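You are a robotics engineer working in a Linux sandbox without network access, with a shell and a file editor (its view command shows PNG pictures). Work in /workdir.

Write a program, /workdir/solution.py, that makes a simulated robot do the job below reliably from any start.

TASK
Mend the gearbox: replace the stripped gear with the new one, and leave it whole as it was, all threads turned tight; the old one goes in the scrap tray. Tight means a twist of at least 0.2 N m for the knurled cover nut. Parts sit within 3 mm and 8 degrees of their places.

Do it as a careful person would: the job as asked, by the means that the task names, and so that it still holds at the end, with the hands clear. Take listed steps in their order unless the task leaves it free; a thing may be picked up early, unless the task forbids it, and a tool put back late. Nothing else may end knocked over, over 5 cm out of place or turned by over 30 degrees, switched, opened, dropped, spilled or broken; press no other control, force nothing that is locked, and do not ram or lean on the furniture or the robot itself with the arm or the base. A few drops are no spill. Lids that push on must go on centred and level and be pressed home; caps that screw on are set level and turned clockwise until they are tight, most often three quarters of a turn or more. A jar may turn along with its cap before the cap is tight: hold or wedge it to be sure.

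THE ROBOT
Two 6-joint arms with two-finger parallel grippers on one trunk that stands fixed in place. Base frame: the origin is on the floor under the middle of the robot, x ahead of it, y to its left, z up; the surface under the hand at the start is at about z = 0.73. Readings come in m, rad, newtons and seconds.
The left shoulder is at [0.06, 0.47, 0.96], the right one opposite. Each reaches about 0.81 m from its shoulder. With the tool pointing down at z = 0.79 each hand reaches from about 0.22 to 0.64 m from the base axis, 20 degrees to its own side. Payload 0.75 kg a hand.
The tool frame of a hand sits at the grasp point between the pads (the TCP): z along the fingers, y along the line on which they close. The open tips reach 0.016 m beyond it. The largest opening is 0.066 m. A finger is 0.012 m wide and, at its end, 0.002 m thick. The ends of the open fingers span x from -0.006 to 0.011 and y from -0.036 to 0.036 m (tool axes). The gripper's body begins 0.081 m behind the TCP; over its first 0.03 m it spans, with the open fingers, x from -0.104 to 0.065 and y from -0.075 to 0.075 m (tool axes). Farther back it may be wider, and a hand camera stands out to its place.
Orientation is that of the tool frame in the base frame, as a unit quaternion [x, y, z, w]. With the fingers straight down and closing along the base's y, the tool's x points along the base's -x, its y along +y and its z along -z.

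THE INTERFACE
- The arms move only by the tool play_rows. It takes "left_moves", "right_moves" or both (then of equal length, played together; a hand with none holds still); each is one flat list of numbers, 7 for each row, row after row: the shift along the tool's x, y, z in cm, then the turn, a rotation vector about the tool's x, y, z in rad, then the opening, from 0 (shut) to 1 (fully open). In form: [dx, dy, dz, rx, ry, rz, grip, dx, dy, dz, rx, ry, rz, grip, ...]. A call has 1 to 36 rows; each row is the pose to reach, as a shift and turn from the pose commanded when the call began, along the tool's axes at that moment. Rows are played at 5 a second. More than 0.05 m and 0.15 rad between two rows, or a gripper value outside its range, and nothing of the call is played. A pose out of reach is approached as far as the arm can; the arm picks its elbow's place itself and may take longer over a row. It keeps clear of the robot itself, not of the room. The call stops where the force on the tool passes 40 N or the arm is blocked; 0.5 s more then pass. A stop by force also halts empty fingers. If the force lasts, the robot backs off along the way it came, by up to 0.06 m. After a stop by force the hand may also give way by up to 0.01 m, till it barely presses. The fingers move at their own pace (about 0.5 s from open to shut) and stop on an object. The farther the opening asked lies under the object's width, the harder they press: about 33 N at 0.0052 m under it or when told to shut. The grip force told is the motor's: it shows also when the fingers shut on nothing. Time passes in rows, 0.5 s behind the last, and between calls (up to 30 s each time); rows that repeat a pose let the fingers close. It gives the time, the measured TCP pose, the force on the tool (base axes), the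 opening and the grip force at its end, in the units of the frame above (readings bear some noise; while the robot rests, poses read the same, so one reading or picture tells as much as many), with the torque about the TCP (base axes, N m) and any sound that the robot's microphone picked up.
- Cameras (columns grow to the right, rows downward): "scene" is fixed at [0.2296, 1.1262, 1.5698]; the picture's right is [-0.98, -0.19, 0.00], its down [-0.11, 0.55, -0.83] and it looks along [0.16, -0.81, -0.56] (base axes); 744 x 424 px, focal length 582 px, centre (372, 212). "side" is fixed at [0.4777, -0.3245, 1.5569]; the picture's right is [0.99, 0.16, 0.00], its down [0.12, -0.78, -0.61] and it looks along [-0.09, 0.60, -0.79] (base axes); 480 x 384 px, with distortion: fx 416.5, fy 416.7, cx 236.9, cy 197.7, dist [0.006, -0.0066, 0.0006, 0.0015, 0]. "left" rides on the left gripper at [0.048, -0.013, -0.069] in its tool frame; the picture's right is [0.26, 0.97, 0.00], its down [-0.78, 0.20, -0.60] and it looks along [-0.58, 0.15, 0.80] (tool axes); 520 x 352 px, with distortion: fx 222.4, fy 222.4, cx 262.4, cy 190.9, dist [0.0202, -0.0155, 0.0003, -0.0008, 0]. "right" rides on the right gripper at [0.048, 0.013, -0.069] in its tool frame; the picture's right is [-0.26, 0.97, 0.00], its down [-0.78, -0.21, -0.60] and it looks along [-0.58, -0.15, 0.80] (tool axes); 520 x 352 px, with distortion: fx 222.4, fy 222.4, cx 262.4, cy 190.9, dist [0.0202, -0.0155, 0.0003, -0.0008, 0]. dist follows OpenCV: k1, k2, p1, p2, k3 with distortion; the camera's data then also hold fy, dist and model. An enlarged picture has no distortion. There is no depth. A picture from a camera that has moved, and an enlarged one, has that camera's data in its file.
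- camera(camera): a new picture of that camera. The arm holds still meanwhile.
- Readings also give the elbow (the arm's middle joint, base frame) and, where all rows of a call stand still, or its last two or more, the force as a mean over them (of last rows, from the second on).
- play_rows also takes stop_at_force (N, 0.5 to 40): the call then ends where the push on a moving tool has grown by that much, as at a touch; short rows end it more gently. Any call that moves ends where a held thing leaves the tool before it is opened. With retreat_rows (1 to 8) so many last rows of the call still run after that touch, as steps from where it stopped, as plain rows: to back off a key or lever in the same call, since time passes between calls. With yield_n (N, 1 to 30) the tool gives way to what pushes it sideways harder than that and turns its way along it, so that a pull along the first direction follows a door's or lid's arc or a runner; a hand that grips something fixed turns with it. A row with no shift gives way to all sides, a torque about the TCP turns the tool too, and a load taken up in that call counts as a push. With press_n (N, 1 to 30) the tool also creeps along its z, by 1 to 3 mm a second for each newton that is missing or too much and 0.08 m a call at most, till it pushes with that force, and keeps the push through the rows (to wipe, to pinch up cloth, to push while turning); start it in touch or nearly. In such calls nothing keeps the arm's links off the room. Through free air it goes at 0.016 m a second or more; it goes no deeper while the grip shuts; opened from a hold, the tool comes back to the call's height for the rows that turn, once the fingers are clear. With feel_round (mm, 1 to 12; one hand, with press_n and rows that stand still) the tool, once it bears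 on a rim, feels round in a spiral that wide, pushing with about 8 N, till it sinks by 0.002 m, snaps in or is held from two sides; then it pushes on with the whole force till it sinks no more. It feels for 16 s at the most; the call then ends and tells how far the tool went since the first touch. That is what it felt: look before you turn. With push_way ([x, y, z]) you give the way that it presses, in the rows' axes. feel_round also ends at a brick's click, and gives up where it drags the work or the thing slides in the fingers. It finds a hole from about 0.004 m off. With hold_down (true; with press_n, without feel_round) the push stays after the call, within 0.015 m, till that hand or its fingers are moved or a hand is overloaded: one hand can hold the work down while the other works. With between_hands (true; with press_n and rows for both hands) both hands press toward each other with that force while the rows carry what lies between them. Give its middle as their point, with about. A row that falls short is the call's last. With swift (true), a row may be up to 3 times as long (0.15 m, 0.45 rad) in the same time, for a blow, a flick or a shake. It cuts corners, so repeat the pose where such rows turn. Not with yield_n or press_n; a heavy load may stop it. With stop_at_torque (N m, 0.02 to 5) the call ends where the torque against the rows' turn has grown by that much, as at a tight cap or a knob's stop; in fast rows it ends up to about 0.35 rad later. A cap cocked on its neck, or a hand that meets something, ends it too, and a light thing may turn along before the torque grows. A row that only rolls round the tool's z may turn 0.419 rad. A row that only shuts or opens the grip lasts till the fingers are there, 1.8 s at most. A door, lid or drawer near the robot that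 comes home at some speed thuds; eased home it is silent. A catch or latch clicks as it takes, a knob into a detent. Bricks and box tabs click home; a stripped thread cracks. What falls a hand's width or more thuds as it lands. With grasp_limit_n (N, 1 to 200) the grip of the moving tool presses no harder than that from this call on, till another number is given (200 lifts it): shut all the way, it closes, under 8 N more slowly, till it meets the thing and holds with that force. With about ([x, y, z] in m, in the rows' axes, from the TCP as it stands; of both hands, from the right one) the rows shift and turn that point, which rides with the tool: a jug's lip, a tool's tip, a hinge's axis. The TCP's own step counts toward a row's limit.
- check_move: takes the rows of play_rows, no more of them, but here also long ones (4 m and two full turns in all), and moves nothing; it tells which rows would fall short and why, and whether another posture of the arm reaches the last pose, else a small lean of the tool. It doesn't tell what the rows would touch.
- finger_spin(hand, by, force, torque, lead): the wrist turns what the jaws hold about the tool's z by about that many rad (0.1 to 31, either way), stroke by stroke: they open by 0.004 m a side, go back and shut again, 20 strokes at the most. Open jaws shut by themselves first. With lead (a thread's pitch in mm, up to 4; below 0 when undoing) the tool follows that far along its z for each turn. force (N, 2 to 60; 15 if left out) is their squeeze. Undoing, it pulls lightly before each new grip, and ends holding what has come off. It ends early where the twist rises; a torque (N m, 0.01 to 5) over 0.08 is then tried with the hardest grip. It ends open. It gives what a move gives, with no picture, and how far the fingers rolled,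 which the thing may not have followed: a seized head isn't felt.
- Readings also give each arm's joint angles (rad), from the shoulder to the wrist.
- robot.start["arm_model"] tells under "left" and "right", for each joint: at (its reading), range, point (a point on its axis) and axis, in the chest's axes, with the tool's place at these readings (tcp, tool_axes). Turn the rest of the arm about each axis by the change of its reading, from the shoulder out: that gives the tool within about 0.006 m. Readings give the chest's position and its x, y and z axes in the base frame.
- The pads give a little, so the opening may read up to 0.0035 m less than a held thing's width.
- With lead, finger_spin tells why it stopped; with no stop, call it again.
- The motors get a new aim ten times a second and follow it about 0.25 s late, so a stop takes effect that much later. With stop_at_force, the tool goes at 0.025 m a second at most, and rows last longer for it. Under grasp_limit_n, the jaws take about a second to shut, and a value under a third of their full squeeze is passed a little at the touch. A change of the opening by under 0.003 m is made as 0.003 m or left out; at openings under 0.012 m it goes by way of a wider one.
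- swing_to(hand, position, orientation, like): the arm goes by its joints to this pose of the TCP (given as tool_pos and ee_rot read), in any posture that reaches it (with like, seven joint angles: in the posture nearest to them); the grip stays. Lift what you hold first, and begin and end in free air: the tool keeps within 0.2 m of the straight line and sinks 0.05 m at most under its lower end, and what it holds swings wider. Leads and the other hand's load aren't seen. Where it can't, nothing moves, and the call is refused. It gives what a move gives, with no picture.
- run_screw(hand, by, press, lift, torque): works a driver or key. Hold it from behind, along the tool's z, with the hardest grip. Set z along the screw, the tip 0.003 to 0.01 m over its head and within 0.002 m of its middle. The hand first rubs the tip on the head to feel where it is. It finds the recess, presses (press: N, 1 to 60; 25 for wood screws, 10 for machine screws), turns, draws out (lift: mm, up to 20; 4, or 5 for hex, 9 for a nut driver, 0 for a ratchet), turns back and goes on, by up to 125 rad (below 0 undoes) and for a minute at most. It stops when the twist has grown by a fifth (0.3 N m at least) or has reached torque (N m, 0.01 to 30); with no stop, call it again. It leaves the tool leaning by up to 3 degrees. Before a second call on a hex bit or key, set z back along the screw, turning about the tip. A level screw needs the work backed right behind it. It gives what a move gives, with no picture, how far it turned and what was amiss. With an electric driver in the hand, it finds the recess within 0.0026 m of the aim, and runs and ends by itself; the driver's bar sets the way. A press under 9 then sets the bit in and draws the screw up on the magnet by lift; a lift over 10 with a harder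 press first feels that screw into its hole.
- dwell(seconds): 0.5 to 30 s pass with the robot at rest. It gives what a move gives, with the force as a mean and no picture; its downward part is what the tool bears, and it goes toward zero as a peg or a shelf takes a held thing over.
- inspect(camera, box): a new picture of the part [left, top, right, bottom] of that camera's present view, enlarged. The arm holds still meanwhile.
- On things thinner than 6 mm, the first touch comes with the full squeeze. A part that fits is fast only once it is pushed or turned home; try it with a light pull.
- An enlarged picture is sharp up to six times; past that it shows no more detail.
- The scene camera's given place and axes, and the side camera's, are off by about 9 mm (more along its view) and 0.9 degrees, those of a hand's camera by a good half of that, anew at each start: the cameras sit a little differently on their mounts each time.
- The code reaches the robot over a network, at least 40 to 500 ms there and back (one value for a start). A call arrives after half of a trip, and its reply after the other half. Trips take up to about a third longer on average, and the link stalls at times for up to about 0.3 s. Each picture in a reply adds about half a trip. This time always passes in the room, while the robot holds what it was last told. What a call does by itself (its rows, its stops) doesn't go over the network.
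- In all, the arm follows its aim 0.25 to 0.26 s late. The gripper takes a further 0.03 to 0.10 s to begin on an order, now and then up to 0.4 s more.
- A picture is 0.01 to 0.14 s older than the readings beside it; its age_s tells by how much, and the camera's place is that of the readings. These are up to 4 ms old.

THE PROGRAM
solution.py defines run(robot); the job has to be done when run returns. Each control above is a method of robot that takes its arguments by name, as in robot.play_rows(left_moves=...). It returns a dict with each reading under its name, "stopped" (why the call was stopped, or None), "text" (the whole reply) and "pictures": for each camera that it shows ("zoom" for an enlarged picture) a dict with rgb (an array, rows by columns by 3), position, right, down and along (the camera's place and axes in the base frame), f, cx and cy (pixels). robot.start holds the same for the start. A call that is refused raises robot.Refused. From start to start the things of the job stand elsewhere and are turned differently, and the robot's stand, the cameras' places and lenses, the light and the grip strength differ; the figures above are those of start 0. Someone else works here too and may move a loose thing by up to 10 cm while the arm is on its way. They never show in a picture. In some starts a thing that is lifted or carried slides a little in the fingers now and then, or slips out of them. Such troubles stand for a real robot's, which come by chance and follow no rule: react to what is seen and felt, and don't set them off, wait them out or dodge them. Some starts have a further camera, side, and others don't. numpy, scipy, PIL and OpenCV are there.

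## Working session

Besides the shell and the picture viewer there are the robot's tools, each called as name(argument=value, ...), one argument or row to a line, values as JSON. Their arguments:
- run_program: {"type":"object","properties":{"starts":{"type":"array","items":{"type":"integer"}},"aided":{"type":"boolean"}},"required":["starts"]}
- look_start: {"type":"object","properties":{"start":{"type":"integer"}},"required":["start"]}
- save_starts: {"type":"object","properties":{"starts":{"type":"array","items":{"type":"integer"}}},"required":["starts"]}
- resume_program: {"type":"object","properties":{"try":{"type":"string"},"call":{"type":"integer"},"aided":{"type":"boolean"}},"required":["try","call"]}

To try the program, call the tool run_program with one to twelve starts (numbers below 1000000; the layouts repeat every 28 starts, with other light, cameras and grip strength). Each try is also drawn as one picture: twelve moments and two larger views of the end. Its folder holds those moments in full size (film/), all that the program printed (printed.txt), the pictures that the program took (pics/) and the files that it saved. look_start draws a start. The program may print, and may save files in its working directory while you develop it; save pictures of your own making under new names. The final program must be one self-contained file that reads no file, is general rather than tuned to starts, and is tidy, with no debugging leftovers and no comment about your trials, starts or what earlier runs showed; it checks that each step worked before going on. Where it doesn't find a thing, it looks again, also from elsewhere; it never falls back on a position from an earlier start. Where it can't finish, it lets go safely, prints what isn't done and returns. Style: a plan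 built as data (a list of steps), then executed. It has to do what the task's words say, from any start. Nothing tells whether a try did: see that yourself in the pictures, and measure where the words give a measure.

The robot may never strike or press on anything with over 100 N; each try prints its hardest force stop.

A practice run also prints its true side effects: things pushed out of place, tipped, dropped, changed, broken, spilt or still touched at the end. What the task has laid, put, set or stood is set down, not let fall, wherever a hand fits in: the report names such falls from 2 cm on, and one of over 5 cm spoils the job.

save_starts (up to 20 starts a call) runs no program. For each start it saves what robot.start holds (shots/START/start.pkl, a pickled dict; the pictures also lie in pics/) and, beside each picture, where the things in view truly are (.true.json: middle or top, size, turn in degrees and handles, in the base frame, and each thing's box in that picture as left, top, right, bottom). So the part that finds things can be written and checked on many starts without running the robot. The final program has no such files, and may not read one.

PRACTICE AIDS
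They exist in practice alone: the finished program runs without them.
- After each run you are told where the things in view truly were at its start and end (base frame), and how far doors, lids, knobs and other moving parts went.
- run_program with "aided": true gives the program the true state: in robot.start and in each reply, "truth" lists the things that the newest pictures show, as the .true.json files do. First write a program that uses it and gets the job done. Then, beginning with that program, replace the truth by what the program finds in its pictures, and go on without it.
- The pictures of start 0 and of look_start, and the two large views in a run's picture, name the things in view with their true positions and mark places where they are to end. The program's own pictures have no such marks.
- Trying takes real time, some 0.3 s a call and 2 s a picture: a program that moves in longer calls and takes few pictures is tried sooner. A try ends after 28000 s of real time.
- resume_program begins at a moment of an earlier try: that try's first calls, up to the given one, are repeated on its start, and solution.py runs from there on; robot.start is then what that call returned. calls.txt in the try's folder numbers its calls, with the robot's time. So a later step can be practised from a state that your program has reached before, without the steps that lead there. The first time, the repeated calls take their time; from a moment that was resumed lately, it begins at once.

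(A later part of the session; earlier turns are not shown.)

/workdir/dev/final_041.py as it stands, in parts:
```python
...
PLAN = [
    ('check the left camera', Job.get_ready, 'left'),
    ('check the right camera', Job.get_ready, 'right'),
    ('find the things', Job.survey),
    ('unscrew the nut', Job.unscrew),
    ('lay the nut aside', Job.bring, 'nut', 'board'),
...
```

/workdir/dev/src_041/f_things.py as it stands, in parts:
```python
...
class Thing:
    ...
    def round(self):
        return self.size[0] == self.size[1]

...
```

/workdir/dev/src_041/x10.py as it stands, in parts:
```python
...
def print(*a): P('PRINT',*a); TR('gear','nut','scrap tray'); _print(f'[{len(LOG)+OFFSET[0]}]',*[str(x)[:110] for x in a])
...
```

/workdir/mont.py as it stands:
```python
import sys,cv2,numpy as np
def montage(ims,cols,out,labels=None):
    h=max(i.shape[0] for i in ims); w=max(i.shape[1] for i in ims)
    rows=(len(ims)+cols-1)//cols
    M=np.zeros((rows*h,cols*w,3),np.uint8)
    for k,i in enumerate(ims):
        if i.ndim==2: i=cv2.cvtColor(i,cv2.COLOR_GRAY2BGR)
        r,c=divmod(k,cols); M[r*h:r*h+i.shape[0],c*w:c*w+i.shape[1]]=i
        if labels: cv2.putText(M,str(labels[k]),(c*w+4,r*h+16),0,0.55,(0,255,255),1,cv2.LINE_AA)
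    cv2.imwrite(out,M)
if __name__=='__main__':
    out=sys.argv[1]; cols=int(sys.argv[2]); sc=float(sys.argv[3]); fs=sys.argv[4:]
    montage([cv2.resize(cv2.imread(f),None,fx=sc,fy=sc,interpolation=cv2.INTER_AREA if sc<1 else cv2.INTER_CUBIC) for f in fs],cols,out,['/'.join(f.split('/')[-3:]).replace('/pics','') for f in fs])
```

run_program(
  starts=[203,204,205,206,207,208,209,210,211,212,213,214],
  aided=false,
)

```text
start 203: the program ran to its end; ended at 1010 s after 540 calls; force stops 0; side effects: none; picture: runs/041_start203/film.png
truly, at the start (base frame, m): gearbox housing middle [0.411, 0.13, 0.783], turned -114.0 degrees; gear cover middle [0.411, 0.13, 0.81], turned -114.0 degrees; motor pinion middle [0.426, 0.163, 0.792], turned -114.0 degrees; new gear middle [0.487, -0.018, 0.755], turned -66.0 degrees; output gear middle [0.396, 0.097, 0.792], turned -114.0 degrees; knurled cover nut middle [0.411, 0.13, 0.821], turned -114.0 degrees; stripped gear middle [0.411, 0.13, 0.792], turned -114.0 degrees; scrap top [0.475, -0.131, 0.746], turned -93.0 degrees; scrap tray middle [0.475, -0.131, 0.753], turned -93.0 degrees; grey project board middle [0.478, 0.119, 0.736], turned -93.0 degrees
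truly, at the end (base frame, m): gearbox housing middle [0.409, 0.13, 0.783], turned -117.0 degrees; gear cover middle [0.409, 0.129, 0.81], turned -117.0 degrees; motor pinion middle [0.425, 0.162, 0.792], turned -117.0 degrees; new gear middle [0.409, 0.13, 0.792], turned -56.0 degrees; output gear middle [0.393, 0.097, 0.792], turned -102.0 degrees; knurled cover nut middle [0.409, 0.13, 0.821], turned -137.0 degrees; stripped gear middle [0.474, -0.129, 0.759], turned 92.0 degrees; scrap top [0.475, -0.131, 0.746], turned -93.0 degrees; servo horn pack middle [0.52, 0.62, 0.738], turned -12.0 degrees
truly, parts that move: brown mailer right inner wall turns from 90 (shut) to 0 (open) degrees: 0 at the start, 0 to 0 on the way, 0 at the end; brown mailer right wall top turns from 90 (shut) to 0 (open) degrees: 0 at the start, 0 to 0 on the way, 0 at the end; brown mailer right outer wall turns from 90 (shut) to 0 (open) degrees: -0 at the start, -0 to -0 on the way, -0 at the end; brown mailer right back ear turns from 90 (shut) to 0 (open) degrees: 0 at the start, 0 to 0 on the way, 0 at the end; brown mailer right front ear turns from 90 (shut) to 0 (open) degrees: -0 at the start, -0 to -0 on the way, -0 at the end
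Trouble: the left hand stopped: stopped in row 6 (left hand): the held thing left the tool; the commanded pose is now the measured one
The gearbox is mended.

start 204: the program ran to its end; ended at 1111 s after 517 calls; force stops 0; side effects: none; picture: runs/041_start204/film.png
truly, at the start (base frame, m): gearbox housing middle [0.334, 0.003, 0.783], turned -84.0 degrees; gear cover middle [0.334, 0.003, 0.81], turned -84.0 degrees; motor pinion middle [0.33, 0.039, 0.792], turned -84.0 degrees; new gear middle [0.422, -0.123, 0.755], turned -111.0 degrees; output gear middle [0.337, -0.033, 0.792], turned -84.0 degrees; knurled cover nut middle [0.334, 0.003, 0.821], turned -84.0 degrees; stripped gear middle [0.334, 0.003, 0.792], turned -84.0 degrees; scrap top [0.389, -0.254, 0.746], turned -92.0 degrees; grey project board middle [0.388, -0.004, 0.736], turned -92.0 degrees; scrap tray middle [0.389, -0.254, 0.753], turned -92.0 degrees
truly, at the end (base frame, m): gearbox housing middle [0.332, 0.004, 0.783], turned -86.0 degrees; gear cover middle [0.332, 0.003, 0.81], turned -86.0 degrees; motor pinion middle [0.329, 0.04, 0.792], turned -91.0 degrees; new gear middle [0.332, 0.004, 0.792], turned -156.0 degrees; output gear middle [0.335, -0.032, 0.792], turned -111.0 degrees; knurled cover nut middle [0.332, 0.004, 0.821], turned -30.0 degrees; stripped gear middle [0.388, -0.251, 0.759], turned -55.0 degrees; scrap top [0.389, -0.254, 0.746], turned -92.0 degrees; servo horn pack middle [0.42, 0.47, 0.738], turned -12.0 degrees; brown mailer right inner wall middle [0.347, 0.566, 0.731], turned to 0.0 degrees (shut 90.0, open 0.0); scrap tray middle [0.389, -0.254, 0.753], turned -92.0 degrees; brown mailer right wall top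 middle [0.347, 0.6, 0.731], turned to 0.0 degrees (shut 90.0, open 0.0); brown mailer right front ear middle [0.26, 0.645, 0.731], turned to -0.0 degrees (shut 90.0, open 0.0); brown mailer right outer wall middle [0.347, 0.635, 0.731], turned to -0.0 degrees (shut 90.0, open 0.0); boxed gyro board middle [0.5, 0.535, 0.738], turned -96.0 degrees; brown mailer right back ear middle [0.433, 0.645, 0.731], turned to 0.0 degrees (shut 90.0, open 0.0)
truly, parts that move: brown mailer right inner wall turns from 90 (shut) to 0 (open) degrees: 0 at the start, 0 to 0 on the way, 0 at the end; brown mailer right wall top turns from 90 (shut) to 0 (open) degrees: 0 at the start, 0 to 0 on the way, 0 at the end; brown mailer right outer wall turns from 90 (shut) to 0 (open) degrees: -0 at the start, -0 to -0 on the way, -0 at the end; brown mailer right front ear turns from 90 (shut) to 0 (open) degrees: -0 at the start, -0 to -0 on the way, -0 at the end; brown mailer right back ear turns from 90 (shut) to 0 (open) degrees: 0 at the start, 0 to 0 on the way, 0 at the end
Trouble: the left hand stopped: stopped in row 6 (left hand): the held thing left the tool; the commanded pose is now the measured one
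The gearbox is mended.

start 205: the program ran to its end; ended at 1007 s after 508 calls; force stops 0; side effects: none; picture: runs/041_start205/film.png
truly, at the start (base frame, m): gearbox housing middle [0.382, 0.111, 0.783], turned -44.0 degrees; gear cover middle [0.382, 0.111, 0.81], turned -44.0 degrees; motor pinion middle [0.356, 0.136, 0.792], turned -44.0 degrees; new gear middle [0.365, -0.045, 0.755], turned 47.0 degrees; output gear middle [0.408, 0.086, 0.792], turned -44.0 degrees; knurled cover nut middle [0.382, 0.111, 0.821], turned -44.0 degrees; stripped gear middle [0.382, 0.111, 0.792], turned -44.0 degrees; scrap top [0.431, -0.168, 0.746], turned -90.0 degrees; scrap tray middle [0.431, -0.168, 0.753], turned -90.0 degrees; grey project board middle [0.423, 0.082, 0.736], turned -90.0 degrees
truly, at the end (base frame, m): gearbox housing middle [0.383, 0.112, 0.783], turned -43.0 degrees; gear cover middle [0.382, 0.112, 0.81], turned -43.0 degrees; motor pinion middle [0.356, 0.136, 0.792], turned -43.0 degrees; new gear middle [0.382, 0.112, 0.792], turned -72.0 degrees; output gear middle [0.409, 0.087, 0.792], turned -13.0 degrees; knurled cover nut middle [0.383, 0.112, 0.821], turned -150.0 degrees; stripped gear middle [0.429, -0.166, 0.759], turned 98.0 degrees; scrap top [0.431, -0.169, 0.746], turned -90.0 degrees; servo horn pack middle [0.47, 0.57, 0.738], turned -12.0 degrees; brown mailer right inner wall middle [0.397, 0.666, 0.731], turned to 0.0 degrees (shut 90.0, open 0.0); scrap tray middle [0.431, -0.169, 0.753], turned -90.0 degrees; brown mailer right wall top middle [0.397, 0.7, 0.731], turned to 0.0 degrees (shut 90.0, open 0.0)
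truly, parts that move: brown mailer right inner wall turns from 90 (shut) to 0 (open) degrees: 0 at the start, 0 to 0 on the way, 0 at the end; brown mailer right wall top turns from 90 (shut) to 0 (open) degrees: 0 at the start, 0 to 0 on the way, 0 at the end; brown mailer right outer wall turns from 90 (shut) to 0 (open) degrees: -0 at the start, -0 to -0 on the way, -0 at the end; brown mailer right front ear turns from 90 (shut) to 0 (open) degrees: -0 at the start, -0 to -0 on the way, -0 at the end
The gearbox is mended.

start 206: the program ran to its end; ended at 991 s after 527 calls; force stops 0; side effects: none; picture: runs/041_start206/film.png
truly, at the start (base frame, m): gearbox housing middle [0.41, 0.145, 0.783], turned -133.0 degrees; gear cover middle [0.41, 0.145, 0.81], turned -133.0 degrees; motor pinion middle [0.435, 0.171, 0.792], turned -133.0 degrees; new gear middle [0.312, -0.027, 0.755], turned 74.0 degrees; output gear middle [0.386, 0.118, 0.792], turned -133.0 degrees; knurled cover nut middle [0.41, 0.145, 0.821], turned -133.0 degrees; stripped gear middle [0.41, 0.145, 0.792], turned -133.0 degrees; scrap top [0.321, -0.122, 0.746], turned -93.0 degrees; scrap tray middle [0.321, -0.122, 0.753], turned -93.0 degrees; grey project board middle [0.345, 0.092, 0.736], turned -93.0 degrees; gearbox leaflet middle [0.684, 0.161, 0.863], turned -99.0 degrees
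truly, at the end (base frame, m): gearbox housing middle [0.411, 0.144, 0.783], turned -133.0 degrees; gear cover middle [0.411, 0.144, 0.81], turned -133.0 degrees; motor pinion middle [0.436, 0.17, 0.792], turned -132.0 degrees; new gear middle [0.412, 0.144, 0.792], turned 76.0 degrees; output gear middle [0.387, 0.117, 0.792], turned -162.0 degrees; knurled cover nut middle [0.411, 0.144, 0.821], turned -150.0 degrees; stripped gear middle [0.324, -0.119, 0.759], turned -86.0 degrees; scrap top [0.322, -0.122, 0.746], turned -93.0 degrees; servo horn pack middle [0.37, 0.62, 0.738], turned -12.0 degrees; red plug middle [0.484, -0.56, 0.735], turned 90.0 degrees; yellow plug middle [0.476, -0.616, 0.735], turned 90.0 degrees; scrap tray middle [0.322, -0.122, 0.753], turned -93.0 degrees; brown mailer right inner wall middle [0.297, 0.716, 0.731], turned to 0.0 degrees (shut 90.0, open 0.0); blue plug middle [0.467, -0.672, 0.735], turned 90.0 degrees; boxed gyro board middle [0.45, 0.685, 0.738], turned -96.0 degrees
truly, parts that move: brown mailer right inner wall turns from 90 (shut) to 0 (open) degrees: 0 at the start, 0 to 0 on the way, 0 at the end; brown mailer right wall top turns from 90 (shut) to 0 (open) degrees: 0 at the start, 0 to 0 on the way, 0 at the end
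Trouble: the stripped gear is not where it was
The gearbox is mended.

start 207: the program ran to its end; ended at 950 s after 513 calls; force stops 0; side effects: none; picture: runs/041_start207/film.png
truly, at the start (base frame, m): gearbox housing middle [0.353, 0.141, 0.783], turned -133.0 degrees; gear cover middle [0.353, 0.141, 0.81], turned -133.0 degrees; motor pinion middle [0.377, 0.168, 0.792], turned -133.0 degrees; new gear middle [0.35, 0.012, 0.755], turned -140.0 degrees; output gear middle [0.329, 0.115, 0.792], turned -133.0 degrees; knurled cover nut middle [0.353, 0.141, 0.821], turned -133.0 degrees; stripped gear middle [0.353, 0.141, 0.792], turned -133.0 degrees; scrap top [0.332, -0.15, 0.746], turned -89.0 degrees; grey project board middle [0.317, 0.1, 0.736], turned -89.0 degrees; scrap tray middle [0.332, -0.15, 0.753], turned -89.0 degrees; gearbox leaflet middle [0.639, 0.128, 0.863], turned -93.0 degrees; servo horn pack middle [0.37, 0.57, 0.738], turned -12.0 degrees
truly, at the end (base frame, m): gearbox housing middle [0.353, 0.141, 0.783], turned -133.0 degrees; gear cover middle [0.353, 0.141, 0.81], turned -133.0 degrees; motor pinion middle [0.378, 0.167, 0.792], turned -133.0 degrees; new gear middle [0.353, 0.141, 0.792], turned 138.0 degrees; output gear middle [0.328, 0.114, 0.792], turned -149.0 degrees; knurled cover nut middle [0.353, 0.141, 0.821], turned -123.0 degrees; stripped gear middle [0.328, -0.146, 0.759], turned 159.0 degrees; scrap top [0.332, -0.15, 0.746], turned -89.0 degrees; servo horn pack middle [0.37, 0.57, 0.738], turned -12.0 degrees; brown mailer right inner wall middle [0.297, 0.666, 0.731], turned to 0.0 degrees (shut 90.0, open 0.0); scrap tray middle [0.332, -0.15, 0.753], turned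 -89.0 degrees; boxed gyro board middle [0.45, 0.635, 0.738], turned -96.0 degrees; red plug middle [0.484, -0.61, 0.735], turned 90.0 degrees; brown mailer right wall top middle [0.297, 0.7, 0.731], turned to 0.0 degrees (shut 90.0, open 0.0); yellow plug middle [0.476, -0.666, 0.735], turned 90.0 degrees; brown mailer right outer wall middle [0.297, 0.735, 0.731], turned to -0.0 degrees (shut 90.0, open 0.0)
truly, parts that move: brown mailer right inner wall turns from 90 (shut) to 0 (open) degrees: 0 at the start, 0 to 0 on the way, 0 at the end; brown mailer right wall top turns from 90 (shut) to 0 (open) degrees: 0 at the start, 0 to 0 on the way, 0 at the end; brown mailer right outer wall turns from 90 (shut) to 0 (open) degrees: -0 at the start, -0 to -0 on the way, -0 at the end; brown mailer right back ear turns from 90 (shut) to 0 (open) degrees: 0 at the start, 0 to 0 on the way, 0 at the end
The gearbox is mended.

start 208: the program ran to its end; ended at 952 s after 481 calls; force stops 0; side effects: none; picture: runs/041_start208/film.png
truly, at the start (base frame, m): gearbox housing middle [0.329, 0.242, 0.783], turned -86.0 degrees; gear cover middle [0.329, 0.242, 0.81], turned -86.0 degrees; motor pinion middle [0.327, 0.278, 0.792], turned -86.0 degrees; new gear middle [0.322, 0.055, 0.755], turned -55.0 degrees; output gear middle [0.332, 0.206, 0.792], turned -86.0 degrees; knurled cover nut middle [0.329, 0.242, 0.821], turned -86.0 degrees; stripped gear middle [0.329, 0.242, 0.792], turned -86.0 degrees; scrap top [0.355, -0.079, 0.746], turned -90.0 degrees; scrap tray middle [0.355, -0.079, 0.753], turned -90.0 degrees; grey project board middle [0.343, 0.171, 0.736], turned -90.0 degrees; gearbox leaflet middle [0.641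, 0.074, 0.863], turned -93.0 degrees; servo horn pack middle [0.37, 0.62, 0.738], turned -12.0 degrees
truly, at the end (base frame, m): gearbox housing middle [0.331, 0.242, 0.783], turned -86.0 degrees; gear cover middle [0.33, 0.242, 0.81], turned -86.0 degrees; motor pinion middle [0.328, 0.278, 0.792], turned -93.0 degrees; new gear middle [0.331, 0.242, 0.792], turned -50.0 degrees; output gear middle [0.333, 0.206, 0.792], turned -91.0 degrees; knurled cover nut middle [0.331, 0.242, 0.821], turned -66.0 degrees; stripped gear middle [0.354, -0.082, 0.759], turned 32.0 degrees; scrap top [0.355, -0.079, 0.746], turned -90.0 degrees; servo horn pack middle [0.37, 0.62, 0.738], turned -12.0 degrees; red plug middle [0.484, -0.56, 0.735], turned 90.0 degrees; grey project board middle [0.343, 0.171, 0.736], turned -90.0 degrees; brown mailer right inner wall middle [0.297, 0.716, 0.731], turned to 0.0 degrees (shut 90.0, open 0.0); boxed gyro board middle [0.45, 0.685, 0.738], turned -96.0 degrees
truly, parts that move: brown mailer right inner wall turns from 90 (shut) to 0 (open) degrees: 0 at the start, 0 to 0 on the way, 0 at the end; brown mailer right wall top turns from 90 (shut) to 0 (open) degrees: 0 at the start, 0 to 0 on the way, 0 at the end; brown mailer right outer wall turns from 90 (shut) to 0 (open) degrees: -0 at the start, -0 to -0 on the way, -0 at the end; brown mailer right back ear turns from 90 (shut) to 0 (open) degrees: 0 at the start, 0 to 0 on the way, 0 at the end; brown mailer right lid wing turns from 90 (shut) to 0 (open) degrees: 0 at the start, 0 to 0 on the way, 0 at the end; brown mailer right front ear turns from 90 (shut) to 0 (open) degrees: -0 at the start, -0 to -0 on the way, -0 at the end
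Trouble: the left hand stopped: stopped in row 7 (left hand): the held thing left the tool; the commanded pose is now the measured one
The gearbox is mended.

start 209: the program ran to its end; ended at 1157 s after 582 calls; force stops 0; side effects: none; picture: runs/041_start209/film.png
truly, at the start (base frame, m): gearbox housing middle [0.477, 0.078, 0.783], turned -135.0 degrees; gear cover middle [0.477, 0.078, 0.81], turned -135.0 degrees; motor pinion middle [0.502, 0.104, 0.792], turned -135.0 degrees; new gear middle [0.49, -0.046, 0.755], turned 99.0 degrees; output gear middle [0.452, 0.052, 0.792], turned -135.0 degrees; knurled cover nut middle [0.477, 0.078, 0.821], turned -135.0 degrees; stripped gear middle [0.477, 0.078, 0.792], turned -135.0 degrees; scrap top [0.46, -0.164, 0.746], turned -89.0 degrees; scrap tray middle [0.46, -0.164, 0.753], turned -89.0 degrees; grey project board middle [0.446, 0.086, 0.736], turned -89.0 degrees; gearbox leaflet middle [0.729, 0.035, 0.863], turned -89.0 degrees
truly, at the end (base frame, m): gearbox housing middle [0.477, 0.078, 0.783], turned -135.0 degrees; gear cover middle [0.477, 0.078, 0.81], turned -135.0 degrees; motor pinion middle [0.503, 0.103, 0.792], turned -139.0 degrees; new gear middle [0.477, 0.078, 0.792], turned 153.0 degrees; output gear middle [0.452, 0.052, 0.792], turned 156.0 degrees; knurled cover nut middle [0.477, 0.078, 0.821], turned -152.0 degrees; stripped gear middle [0.462, -0.165, 0.759], turned 40.0 degrees; scrap top [0.46, -0.164, 0.746], turned -89.0 degrees; servo horn pack middle [0.47, 0.57, 0.738], turned -12.0 degrees; brown mailer right inner wall middle [0.397, 0.666, 0.731], turned to 0.0 degrees (shut 90.0, open 0.0); scrap tray middle [0.46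, -0.164, 0.753], turned -89.0 degrees; brown mailer right wall top middle [0.397, 0.7, 0.731], turned to 0.0 degrees (shut 90.0, open 0.0)
truly, parts that move: brown mailer right inner wall turns from 90 (shut) to 0 (open) degrees: 0 at the start, 0 to 0 on the way, 0 at the end; brown mailer right wall top turns from 90 (shut) to 0 (open) degrees: 0 at the start, 0 to 0 on the way, 0 at the end; brown mailer right outer wall turns from 90 (shut) to 0 (open) degrees: -0 at the start, -0 to -0 on the way, -0 at the end; brown mailer right back ear turns from 90 (shut) to 0 (open) degrees: 0 at the start, 0 to 0 on the way, 0 at the end
Trouble: the stripped gear is not where it was
The gearbox is mended.

start 210: the program ran to its end; ended at 1010 s after 491 calls; force stops 0; side effects: none; picture: runs/041_start210/film.png
truly, at the start (base frame, m): gearbox housing middle [0.34, 0.108, 0.783], turned -65.0 degrees; gear cover middle [0.34, 0.108, 0.81], turned -65.0 degrees; motor pinion middle [0.325, 0.141, 0.792], turned -65.0 degrees; new gear middle [0.456, 0.108, 0.755], turned 137.0 degrees; output gear middle [0.355, 0.076, 0.792], turned -65.0 degrees; knurled cover nut middle [0.34, 0.108, 0.821], turned -65.0 degrees; stripped gear middle [0.34, 0.108, 0.792], turned -65.0 degrees; scrap top [0.364, -0.131, 0.746], turned -101.0 degrees; scrap tray middle [0.364, -0.131, 0.753], turned -101.0 degrees; grey project board middle [0.401, 0.11, 0.736], turned -90.0 degrees; gearbox leaflet middle [0.754, 0.006, 0.863], turned -105.0 degrees
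truly, at the end (base frame, m): gearbox housing middle [0.34, 0.109, 0.783], turned -65.0 degrees; gear cover middle [0.341, 0.109, 0.81], turned -65.0 degrees; motor pinion middle [0.325, 0.142, 0.792], turned -65.0 degrees; new gear middle [0.34, 0.109, 0.792], turned -64.0 degrees; output gear middle [0.356, 0.076, 0.792], turned -49.0 degrees; knurled cover nut middle [0.34, 0.109, 0.821], turned 9.0 degrees; stripped gear middle [0.356, -0.126, 0.759], turned -93.0 degrees; scrap top [0.365, -0.131, 0.746], turned -101.0 degrees; servo horn pack middle [0.42, 0.57, 0.738], turned -12.0 degrees; brown mailer right inner wall middle [0.347, 0.666, 0.731], turned to 0.0 degrees (shut 90.0, open 0.0); scrap tray middle [0.365, -0.131, 0.753], turned -101.0 degrees; brown mailer right wall top middle [0.347, 0.7, 0.731], turned to 0.0 degrees (shut 90.0, open 0.0); boxed gyro board middle [0.5, 0.635, 0.738], turned -96.0 degrees; red plug middle [0.534, -0.61, 0.735], turned 90.0 degrees
truly, parts that move: brown mailer right inner wall turns from 90 (shut) to 0 (open) degrees: 0 at the start, 0 to 0 on the way, 0 at the end; brown mailer right wall top turns from 90 (shut) to 0 (open) degrees: 0 at the start, 0 to 0 on the way, 0 at the end; brown mailer right outer wall turns from 90 (shut) to 0 (open) degrees: -0 at the start, -0 to -0 on the way, -0 at the end; brown mailer right front ear turns from 90 (shut) to 0 (open) degrees: -0 at the start, -0 to -0 on the way, -0 at the end
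The gearbox is mended.

start 211: the program ran to its end; ended at 1272 s after 521 calls; force stops 0; side effects: none; picture: runs/041_start211/film.png
truly, at the start (base frame, m): gearbox housing middle [0.418, 0.322, 0.783], turned -38.0 degrees; gear cover middle [0.418, 0.322, 0.81], turned -38.0 degrees; motor pinion middle [0.389, 0.344, 0.792], turned -38.0 degrees; new gear middle [0.472, 0.061, 0.755], turned 117.0 degrees; output gear middle [0.446, 0.3, 0.792], turned -38.0 degrees; knurled cover nut middle [0.418, 0.322, 0.821], turned -38.0 degrees; stripped gear middle [0.418, 0.322, 0.792], turned -38.0 degrees; scrap top [0.447, -0.044, 0.746], turned -88.0 degrees; scrap tray middle [0.447, -0.044, 0.753], turned -88.0 degrees; grey project board middle [0.428, 0.205, 0.736], turned -88.0 degrees; servo horn pack middle [0.47, 0.62, 0.738], turned -12.0 degrees; brown mailer right inner wall middle [0.397, 0.716, 0.731], turned to 0.0 degrees (shut 90.0, open 0.0)
truly, at the end (base frame, m): gearbox housing middle [0.418, 0.322, 0.783], turned -37.0 degrees; gear cover middle [0.418, 0.322, 0.81], turned -37.0 degrees; motor pinion middle [0.389, 0.344, 0.792], turned -37.0 degrees; new gear middle [0.418, 0.322, 0.792], turned -112.0 degrees; output gear middle [0.447, 0.3, 0.792], turned -46.0 degrees; knurled cover nut middle [0.418, 0.322, 0.821], turned 5.0 degrees; stripped gear middle [0.449, -0.045, 0.759], turned -171.0 degrees; scrap top [0.448, -0.045, 0.746], turned -88.0 degrees; grey project board middle [0.428, 0.205, 0.736], turned -88.0 degrees; servo horn pack middle [0.47, 0.62, 0.738], turned -12.0 degrees
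truly, parts that move: brown mailer right inner wall turns from 90 (shut) to 0 (open) degrees: 0 at the start, 0 to 0 on the way, 0 at the end; brown mailer right wall top turns from 90 (shut) to 0 (open) degrees: 0 at the start, 0 to 0 on the way, 0 at the end; brown mailer right outer wall turns from 90 (shut) to 0 (open) degrees: -0 at the start, -0 to -0 on the way, -0 at the end; brown mailer right back ear turns from 90 (shut) to 0 (open) degrees: 0 at the start, 0 to 0 on the way, 0 at the end; brown mailer right lid wing turns from 90 (shut) to 0 (open) degrees: 0 at the start, 0 to 0 on the way, 0 at the end; brown mailer right front ear turns from 90 (shut) to 0 (open) degrees: -0 at the start, -0 to -0 on the way, -0 at the end
The gearbox is mended.

start 212: the program ran to its end; ended at 942 s after 479 calls; force stops 0; side effects: none; picture: runs/041_start212/film.png
truly, at the start (base frame, m): gearbox housing middle [0.357, -0.054, 0.783], turned -140.0 degrees; gear cover middle [0.357, -0.054, 0.81], turned -140.0 degrees; motor pinion middle [0.385, -0.031, 0.792], turned -140.0 degrees; new gear middle [0.438, -0.209, 0.755], turned 12.0 degrees; output gear middle [0.33, -0.078, 0.792], turned -140.0 degrees; knurled cover nut middle [0.357, -0.054, 0.821], turned -140.0 degrees; stripped gear middle [0.357, -0.054, 0.792], turned -140.0 degrees; scrap top [0.411, -0.317, 0.746], turned -91.0 degrees; grey project board middle [0.406, -0.067, 0.736], turned -91.0 degrees; scrap tray middle [0.411, -0.317, 0.753], turned -91.0 degrees; gearbox leaflet middle [0.721, 0.046, 0.863], turned -100.0 degrees
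truly, at the end (base frame, m): gearbox housing middle [0.355, -0.053, 0.783], turned -138.0 degrees; gear cover middle [0.355, -0.053, 0.81], turned -137.0 degrees; motor pinion middle [0.382, -0.029, 0.792], turned -139.0 degrees; new gear middle [0.355, -0.053, 0.792], turned 102.0 degrees; output gear middle [0.328, -0.077, 0.792], turned -121.0 degrees; knurled cover nut middle [0.355, -0.053, 0.821], turned -96.0 degrees; stripped gear middle [0.406, -0.314, 0.759], turned 127.0 degrees; scrap top [0.411, -0.317, 0.746], turned -91.0 degrees; scrap tray middle [0.411, -0.317, 0.753], turned -91.0 degrees; servo horn pack middle [0.42, 0.47, 0.738], turned -12.0 degrees; brown mailer right inner wall middle [0.347, 0.566, 0.731], turned to 0.0 degrees (shut 90.0, open 0.0); brown mailer right wall top middle [0.347, 0.6, 0.731], turned to 0.0 degrees (shut 90.0, open 0.0); brown mailer right outer wall middle [0.347, 0.635, 0.731], turned to -0.0 degrees (shut 90.0, open 0.0); brown mailer right front ear middle [0.26, 0.645, 0.731], turned to -0.0 degrees (shut 90.0, open 0.0); boxed gyro board middle [0.5, 0.535, 0.738], turned -96.0 degrees; brown mailer right back ear middle [0.434, 0.645, 0.731], turned to 0.0 degrees (shut 90.0, open 0.0)
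truly, parts that move: brown mailer right inner wall turns from 90 (shut) to 0 (open) degrees: 0 at the start, 0 to 0 on the way, 0 at the end; brown mailer right wall top turns from 90 (shut) to 0 (open) degrees: 0 at the start, 0 to 0 on the way, 0 at the end; brown mailer right outer wall turns from 90 (shut) to 0 (open) degrees: -0 at the start, -0 to -0 on the way, -0 at the end; brown mailer right front ear turns from 90 (shut) to 0 (open) degrees: -0 at the start, -0 to -0 on the way, -0 at the end; brown mailer right back ear turns from 90 (shut) to 0 (open) degrees: 0 at the start, 0 to 0 on the way, 0 at the end
Trouble: the right hand stopped: stopped in row 8 (right hand): the held thing left the tool; the commanded pose is now the measured one
The gearbox is mended.

start 213: the program ran to its end; ended at 926 s after 496 calls; force stops 0; side effects: none; picture: runs/041_start213/film.png
truly, at the start (base frame, m): gearbox housing middle [0.449, 0.092, 0.783], turned -121.0 degrees; gear cover middle [0.449, 0.092, 0.81], turned -121.0 degrees; motor pinion middle [0.467, 0.123, 0.792], turned -121.0 degrees; new gear middle [0.354, -0.044, 0.755], turned -86.0 degrees; output gear middle [0.43, 0.061, 0.792], turned -121.0 degrees; knurled cover nut middle [0.449, 0.092, 0.821], turned -121.0 degrees; stripped gear middle [0.449, 0.092, 0.792], turned -121.0 degrees; scrap top [0.416, -0.145, 0.746], turned -86.0 degrees; grey project board middle [0.388, 0.104, 0.736], turned -86.0 degrees; scrap tray middle [0.416, -0.145, 0.753], turned -86.0 degrees; servo horn pack middle [0.42, 0.52, 0.738], turned -12.0 degrees
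truly, at the end (base frame, m): gearbox housing middle [0.447, 0.092, 0.783], turned -122.0 degrees; gear cover middle [0.447, 0.092, 0.81], turned -122.0 degrees; motor pinion middle [0.466, 0.123, 0.792], turned -120.0 degrees; new gear middle [0.447, 0.092, 0.792], turned -93.0 degrees; output gear middle [0.428, 0.062, 0.792], turned -152.0 degrees; knurled cover nut middle [0.447, 0.092, 0.821], turned -131.0 degrees; stripped gear middle [0.416, -0.146, 0.759], turned 71.0 degrees; scrap top [0.417, -0.145, 0.746], turned -86.0 degrees; servo horn pack middle [0.42, 0.52, 0.738], turned -12.0 degrees; brown mailer right inner wall middle [0.347, 0.616, 0.731], turned to 0.0 degrees (shut 90.0, open 0.0); brown mailer right wall top middle [0.347, 0.65, 0.731], turned to 0.0 degrees (shut 90.0, open 0.0); boxed gyro board middle [0.5, 0.585, 0.738], turned -96.0 degrees; brown mailer right outer wall middle [0.347, 0.685, 0.731], turned to -0.0 degrees (shut 90.0, open 0.0); brown mailer right front ear middle [0.26, 0.695, 0.731], turned to -0.0 degrees (shut 90.0, open 0.0); scrap tray middle [0.417, -0.145, 0.753], turned -86.0 degrees; brown mailer right back ear middle [0.434, 0.695, 0.731], turned to 0.0 degrees (shut 90.0, open 0.0)
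truly, parts that move: brown mailer right inner wall turns from 90 (shut) to 0 (open) degrees: 0 at the start, 0 to 0 on the way, 0 at the end; brown mailer right wall top turns from 90 (shut) to 0 (open) degrees: 0 at the start, 0 to 0 on the way, 0 at the end; brown mailer right outer wall turns from 90 (shut) to 0 (open) degrees: -0 at the start, -0 to -0 on the way, -0 at the end; brown mailer right front ear turns from 90 (shut) to 0 (open) degrees: -0 at the start, -0 to -0 on the way, -0 at the end; brown mailer right back ear turns from 90 (shut) to 0 (open) degrees: 0 at the start, 0 to 0 on the way, 0 at the end; brown mailer right lid wing turns from 90 (shut) to 0 (open) degrees: 0 at the start, 0 to 0 on the way, 0 at the end
The gearbox is mended.

start 214: the program ran to its end; ended at 870 s after 474 calls; force stops 0; side effects: none; picture: runs/041_start214/film.png
truly, at the start (base frame, m): gearbox housing middle [0.421, 0.267, 0.783], turned -128.0 degrees; gear cover middle [0.421, 0.267, 0.81], turned -128.0 degrees; motor pinion middle [0.443, 0.295, 0.792], turned -128.0 degrees; new gear middle [0.449, 0.059, 0.755], turned 15.0 degrees; output gear middle [0.398, 0.239, 0.792], turned -128.0 degrees; knurled cover nut middle [0.421, 0.267, 0.821], turned -128.0 degrees; stripped gear middle [0.421, 0.267, 0.792], turned -128.0 degrees; scrap top [0.354, 0.038, 0.746], turned -3.0 degrees; scrap tray middle [0.354, 0.038, 0.753], turned -3.0 degrees; grey project board middle [0.385, 0.164, 0.736], turned -92.0 degrees; servo horn pack middle [0.42, 0.62, 0.738], turned -12.0 degrees; brown mailer right inner wall middle [0.347, 0.716, 0.731], turned to 0.0 degrees (shut 90.0, open 0.0); boxed gyro board middle [0.5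, 0.685, 0.738], turned -96.0 degrees; brown mailer right wall top middle [0.347, 0.75, 0.731], turned to 0.0 degrees (shut 90.0, open 0.0); brown mailer right outer wall middle [0.347, 0.785, 0.731], turned to -0.0 degrees (shut 90.0, open 0.0); gearbox leaflet middle [0.734, 0.137, 0.863], turned -85.0 degrees
truly, at the end (base frame, m): gearbox housing middle [0.421, 0.267, 0.783], turned -128.0 degrees; gear cover middle [0.422, 0.267, 0.81], turned -128.0 degrees; motor pinion middle [0.444, 0.295, 0.792], turned -124.0 degrees; new gear middle [0.421, 0.267, 0.792], turned 2.0 degrees; output gear middle [0.399, 0.238, 0.792], turned -117.0 degrees; knurled cover nut middle [0.421, 0.267, 0.821], turned -131.0 degrees; stripped gear middle [0.367, 0.023, 0.759], turned -145.0 degrees; scrap top [0.354, 0.038, 0.746], turned -3.0 degrees; servo horn pack middle [0.42, 0.62, 0.738], turned -12.0 degrees; grey project board middle [0.385, 0.164, 0.736], turned -92.0 degrees; red plug middle [0.534, -0.56, 0.735], turned 90.0 degrees; brown mailer right inner wall middle [0.347, 0.716, 0.731], turned to 0.0 degrees (shut 90.0, open 0.0); yellow plug middle [0.526, -0.616, 0.735], turned 90.0 degrees
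truly, parts that move: brown mailer right inner wall turns from 90 (shut) to 0 (open) degrees: 0 at the start, 0 to 0 on the way, 0 at the end; brown mailer right wall top turns from 90 (shut) to 0 (open) degrees: 0 at the start, 0 to 0 on the way, 0 at the end; brown mailer right outer wall turns from 90 (shut) to 0 (open) degrees: -0 at the start, -0 to -0 on the way, -0 at the end; brown mailer right back ear turns from 90 (shut) to 0 (open) degrees: 0 at the start, 0 to 0 on the way, 0 at the end; brown mailer right front ear turns from 90 (shut) to 0 (open) degrees: -0 at the start, -0 to -0 on the way, -0 at the end
The gearbox is mended.
```

```bash
cd /workdir && python3 - <<'E'
import cv2,glob,numpy as np
from mont import montage
ims=[];lab=[]
for n in range(203,215):
    im=cv2.imread(f'runs/041_start{n}/film.png'); ims.append(cv2.resize(cv2.imread(sorted(glob.glob(f'runs/041_start{n}/film/*'))[-1]),(496,283),interpolation=cv2.INTER_AREA)); lab.append(n)
montage(ims,3,'v/a.png',lab)
ims=[];lab=[]
for n in (214,206,209):
    fs=sorted(glob.glob(f'runs/041_start{n}/pics/*_zoom.png')); sel=[]
    for f in fs:
        k=int(f.split('/')[-1][:3])
        if not 215<k<340: continue
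        im=cv2.imread(f).astype(int); red=((im[...,2]>1.9*im[...,1])&(im[...,2]>70)).mean()
        sel.append((k,round(red,2)))
    print(n,[(k,float(r)) for k,r in sel])
E
```

```text
214 [(218, 0.01), (223, 0.0), (233, 0.0), (241, 0.19), (243, 0.4), (254, 0.56), (256, 0.07), (261, 0.0), (270, 0.0), (274, 0.02), (275, 0.0), (277, 0.0), (278, 0.0), (292, 0.0), (293, 0.0), (297, 0.0), (301, 0.0), (309, 0.0), (312, 0.0), (313, 0.0), (315, 0.0), (316, 0.0), (327, 0.0), (328, 0.0), (332, 0.0), (336, 0.0)]
206 [(217, 0.0), (218, 0.0), (221, 0.0), (225, 0.0), (235, 0.0), (239, 0.0), (249, 0.0), (252, 0.0), (256, 0.0), (265, 0.0), (269, 0.0), (279, 0.0), (284, 0.0), (289, 0.02), (290, 0.0), (294, 0.0), (301, 0.0), (309, 0.0), (315, 0.18), (317, 0.41), (326, 0.6), (331, 0.02), (335, 0.0)]
209 [(222, 0.0), (227, 0.01), (235, 0.01), (239, 0.0), (240, 0.0), (242, 0.0), (246, 0.0), (258, 0.0), (262, 0.0), (272, 0.0), (275, 0.0), (279, 0.0), (292, 0.0), (298, 0.0), (308, 0.0), (314, 0.0), (316, 0.01), (317, 0.03), (320, 0.04), (325, 0.0), (335, 0.0)]
```

View /workdir/v/a.png

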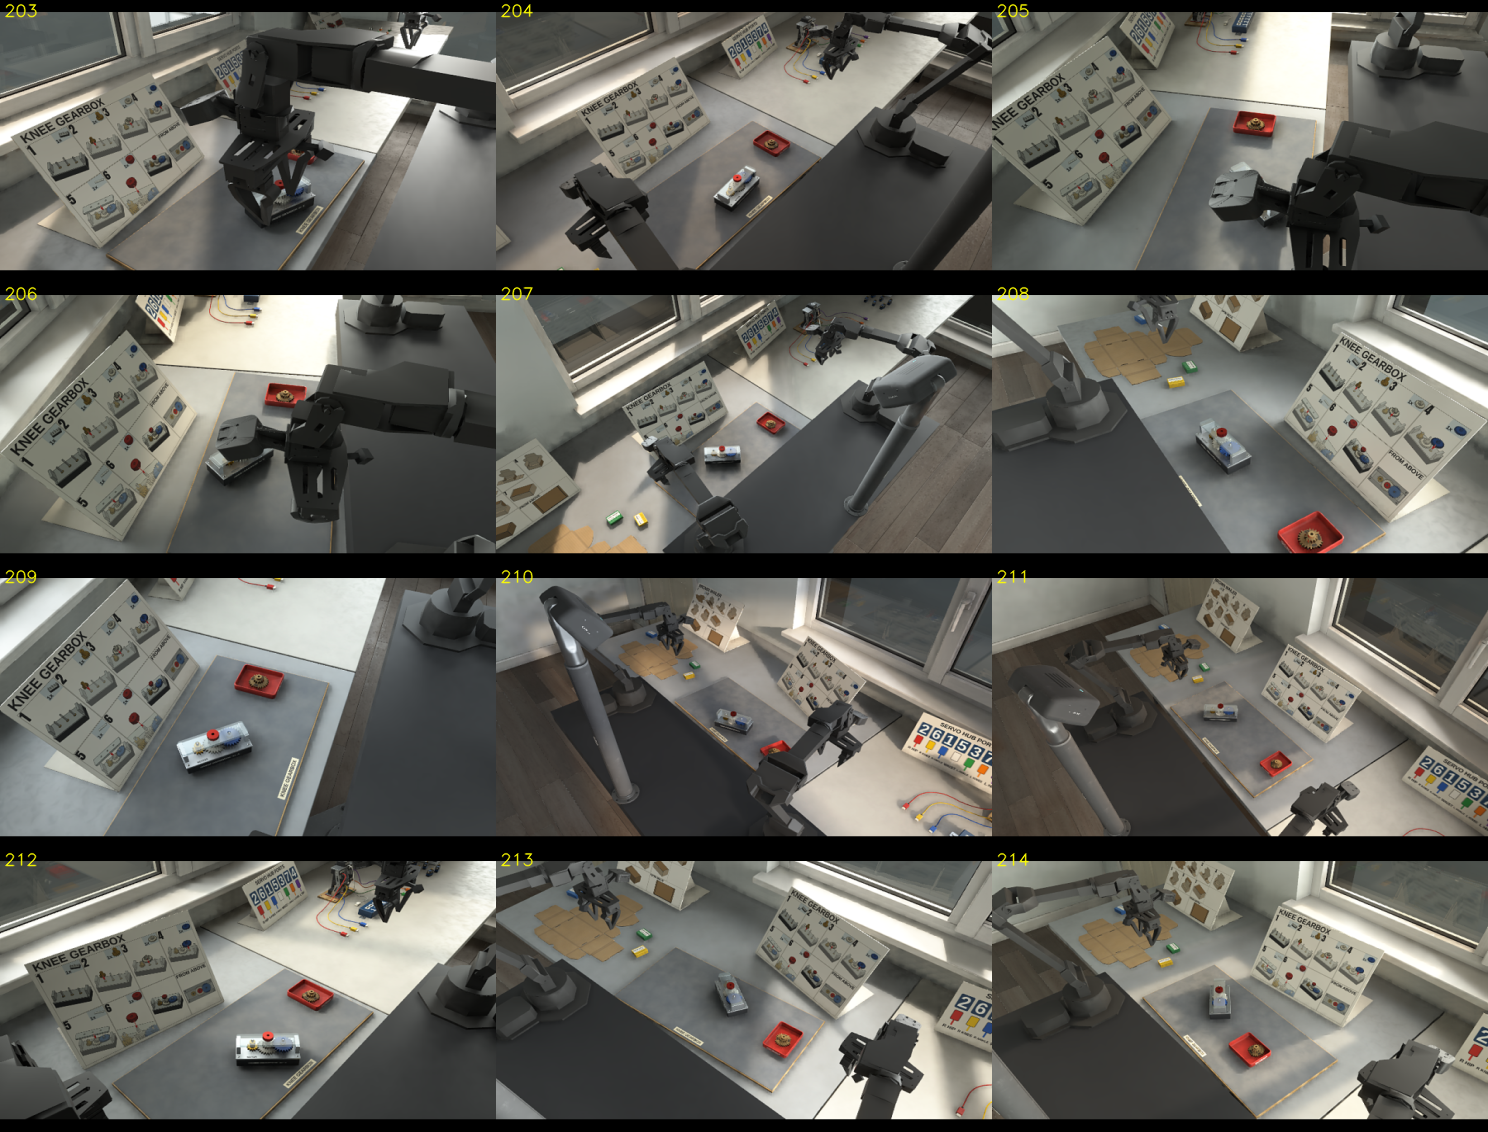

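```bash
cd /workdir && R=runs/041_start; python3 mont.py v/a.png 4 0.6 ${R}214/pics/{241,243,254,256}_zoom.png ${R}206/pics/{279,284,289,290}_zoom.png ${R}209/pics/{308,314,316,317}_zoom.png
```

```text
(no output)
```

View /workdir/v/a.png

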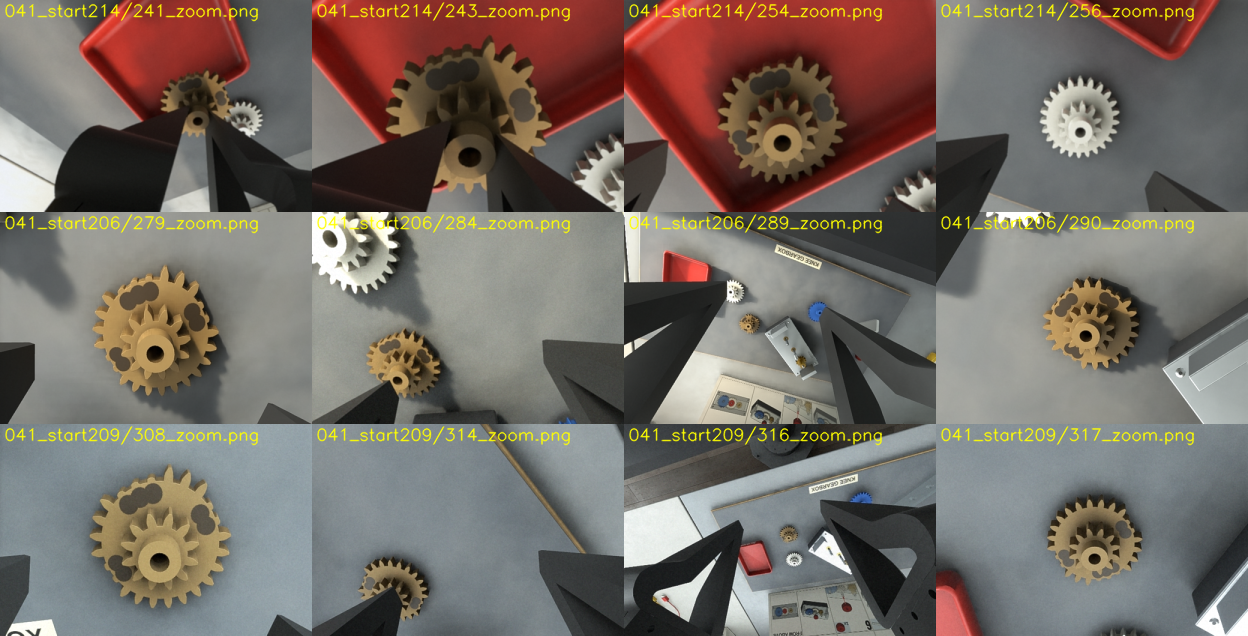

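```bash
cd /workdir; cat > src/x15.py <<'E'
exec(open('/workdir/src/z_full.py').read())
PLAN[9:]=[]
E
./mk.sh x15.py && python3 smoke.py
```

```text
smoke ok
```

run_program(
  starts=[214,210],
  aided=true,
)

```text
start 214: the program ran to its end; ended at 418 s after 229 calls; force stops 0; side effects: none; picture: runs/042_start214/film.png
truly, at the start (base frame, m): gearbox housing middle [0.421, 0.267, 0.783], turned -128.0 degrees; gear cover middle [0.421, 0.267, 0.81], turned -128.0 degrees; motor pinion middle [0.443, 0.295, 0.792], turned -128.0 degrees; new gear middle [0.449, 0.059, 0.755], turned 15.0 degrees; output gear middle [0.398, 0.239, 0.792], turned -128.0 degrees; knurled cover nut middle [0.421, 0.267, 0.821], turned -128.0 degrees; stripped gear middle [0.421, 0.267, 0.792], turned -128.0 degrees; scrap top [0.354, 0.038, 0.746], turned -3.0 degrees; scrap tray middle [0.354, 0.038, 0.753], turned -3.0 degrees; grey project board middle [0.385, 0.164, 0.736], turned -92.0 degrees; servo horn pack middle [0.42, 0.62, 0.738], turned -12.0 degrees; brown mailer right inner wall middle [0.347, 0.716, 0.731], turned to 0.0 degrees (shut 90.0, open 0.0); boxed gyro board middle [0.5, 0.685, 0.738], turned -96.0 degrees; brown mailer right wall top middle [0.347, 0.75, 0.731], turned to 0.0 degrees (shut 90.0, open 0.0); brown mailer right outer wall middle [0.347, 0.785, 0.731], turned to -0.0 degrees (shut 90.0, open 0.0); gearbox leaflet middle [0.734, 0.137, 0.863], turned -85.0 degrees
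truly, at the end (base frame, m): gearbox housing middle [0.421, 0.267, 0.783], turned -128.0 degrees; gear cover middle [0.388, 0.429, 0.746], turned 179.0 degrees; motor pinion middle [0.443, 0.295, 0.792], turned -128.0 degrees; new gear middle [0.449, 0.059, 0.755], turned 15.0 degrees; output gear middle [0.324, 0.332, 0.755], turned -114.0 degrees; knurled cover nut middle [0.298, 0.151, 0.749], turned -121.0 degrees; stripped gear middle [0.356, 0.035, 0.759], turned -145.0 degrees; scrap top [0.354, 0.038, 0.746], turned -3.0 degrees; scrap tray middle [0.354, 0.038, 0.753], turned -3.0 degrees; grey project board middle [0.385, 0.164, 0.736], turned -92.0 degrees; gearbox leaflet middle [0.734, 0.137, 0.863], turned -85.0 degrees; red plug middle [0.534, -0.56, 0.735], turned 90.0 degrees; yellow plug middle [0.526, -0.616, 0.735], turned 90.0 degrees
truly, parts that move: brown mailer right inner wall turns from 90 (shut) to 0 (open) degrees: 0 at the start, 0 to 0 on the way, 0 at the end; brown mailer right wall top turns from 90 (shut) to 0 (open) degrees: 0 at the start, 0 to 0 on the way, 0 at the end; brown mailer right outer wall turns from 90 (shut) to 0 (open) degrees: -0 at the start, -0 to -0 on the way, -0 at the end; brown mailer right back ear turns from 90 (shut) to 0 (open) degrees: 0 at the start, 0 to 0 on the way, 0 at the end; brown mailer right front ear turns from 90 (shut) to 0 (open) degrees: -0 at the start, -0 to -0 on the way, -0 at the end
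[229] The gearbox is mended.

start 210: the program ran to its end; ended at 530 s after 254 calls; force stops 0; side effects: none; picture: runs/042_start210/film.png
truly, at the start (base frame, m): gearbox housing middle [0.34, 0.108, 0.783], turned -65.0 degrees; gear cover middle [0.34, 0.108, 0.81], turned -65.0 degrees; motor pinion middle [0.325, 0.141, 0.792], turned -65.0 degrees; new gear middle [0.456, 0.108, 0.755], turned 137.0 degrees; output gear middle [0.355, 0.076, 0.792], turned -65.0 degrees; knurled cover nut middle [0.34, 0.108, 0.821], turned -65.0 degrees; stripped gear middle [0.34, 0.108, 0.792], turned -65.0 degrees; scrap top [0.364, -0.131, 0.746], turned -101.0 degrees; scrap tray middle [0.364, -0.131, 0.753], turned -101.0 degrees; grey project board middle [0.401, 0.11, 0.736], turned -90.0 degrees; gearbox leaflet middle [0.754, 0.006, 0.863], turned -105.0 degrees
truly, at the end (base frame, m): gearbox housing middle [0.342, 0.11, 0.783], turned -63.0 degrees; gear cover middle [0.498, 0.246, 0.746], turned 90.0 degrees; motor pinion middle [0.325, 0.142, 0.792], turned -63.0 degrees; new gear middle [0.456, 0.108, 0.755], turned 137.0 degrees; output gear middle [0.338, 0.327, 0.755], turned -112.0 degrees; knurled cover nut middle [0.417, 0.286, 0.749], turned -29.0 degrees; stripped gear middle [0.356, -0.126, 0.759], turned -93.0 degrees; scrap top [0.365, -0.131, 0.746], turned -101.0 degrees; scrap tray middle [0.365, -0.131, 0.753], turned -101.0 degrees; grey project board middle [0.401, 0.109, 0.736], turned -90.0 degrees; servo horn pack middle [0.42, 0.57, 0.738], turned -12.0 degrees; gearbox leaflet middle [0.754, 0.006, 0.863], turned -105.0 degrees; brown mailer right inner wall middle [0.347, 0.666, 0.731],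 turned to 0.0 degrees (shut 90.0, open 0.0); brown mailer right wall top middle [0.347, 0.7, 0.731], turned to 0.0 degrees (shut 90.0, open 0.0); boxed gyro board middle [0.5, 0.635, 0.738], turned -96.0 degrees
truly, parts that move: brown mailer right inner wall turns from 90 (shut) to 0 (open) degrees: 0 at the start, 0 to 0 on the way, 0 at the end; brown mailer right wall top turns from 90 (shut) to 0 (open) degrees: 0 at the start, 0 to 0 on the way, 0 at the end; brown mailer right outer wall turns from 90 (shut) to 0 (open) degrees: -0 at the start, -0 to -0 on the way, -0 at the end; brown mailer right front ear turns from 90 (shut) to 0 (open) degrees: -0 at the start, -0 to -0 on the way, -0 at the end
[254] The gearbox is mended.
```

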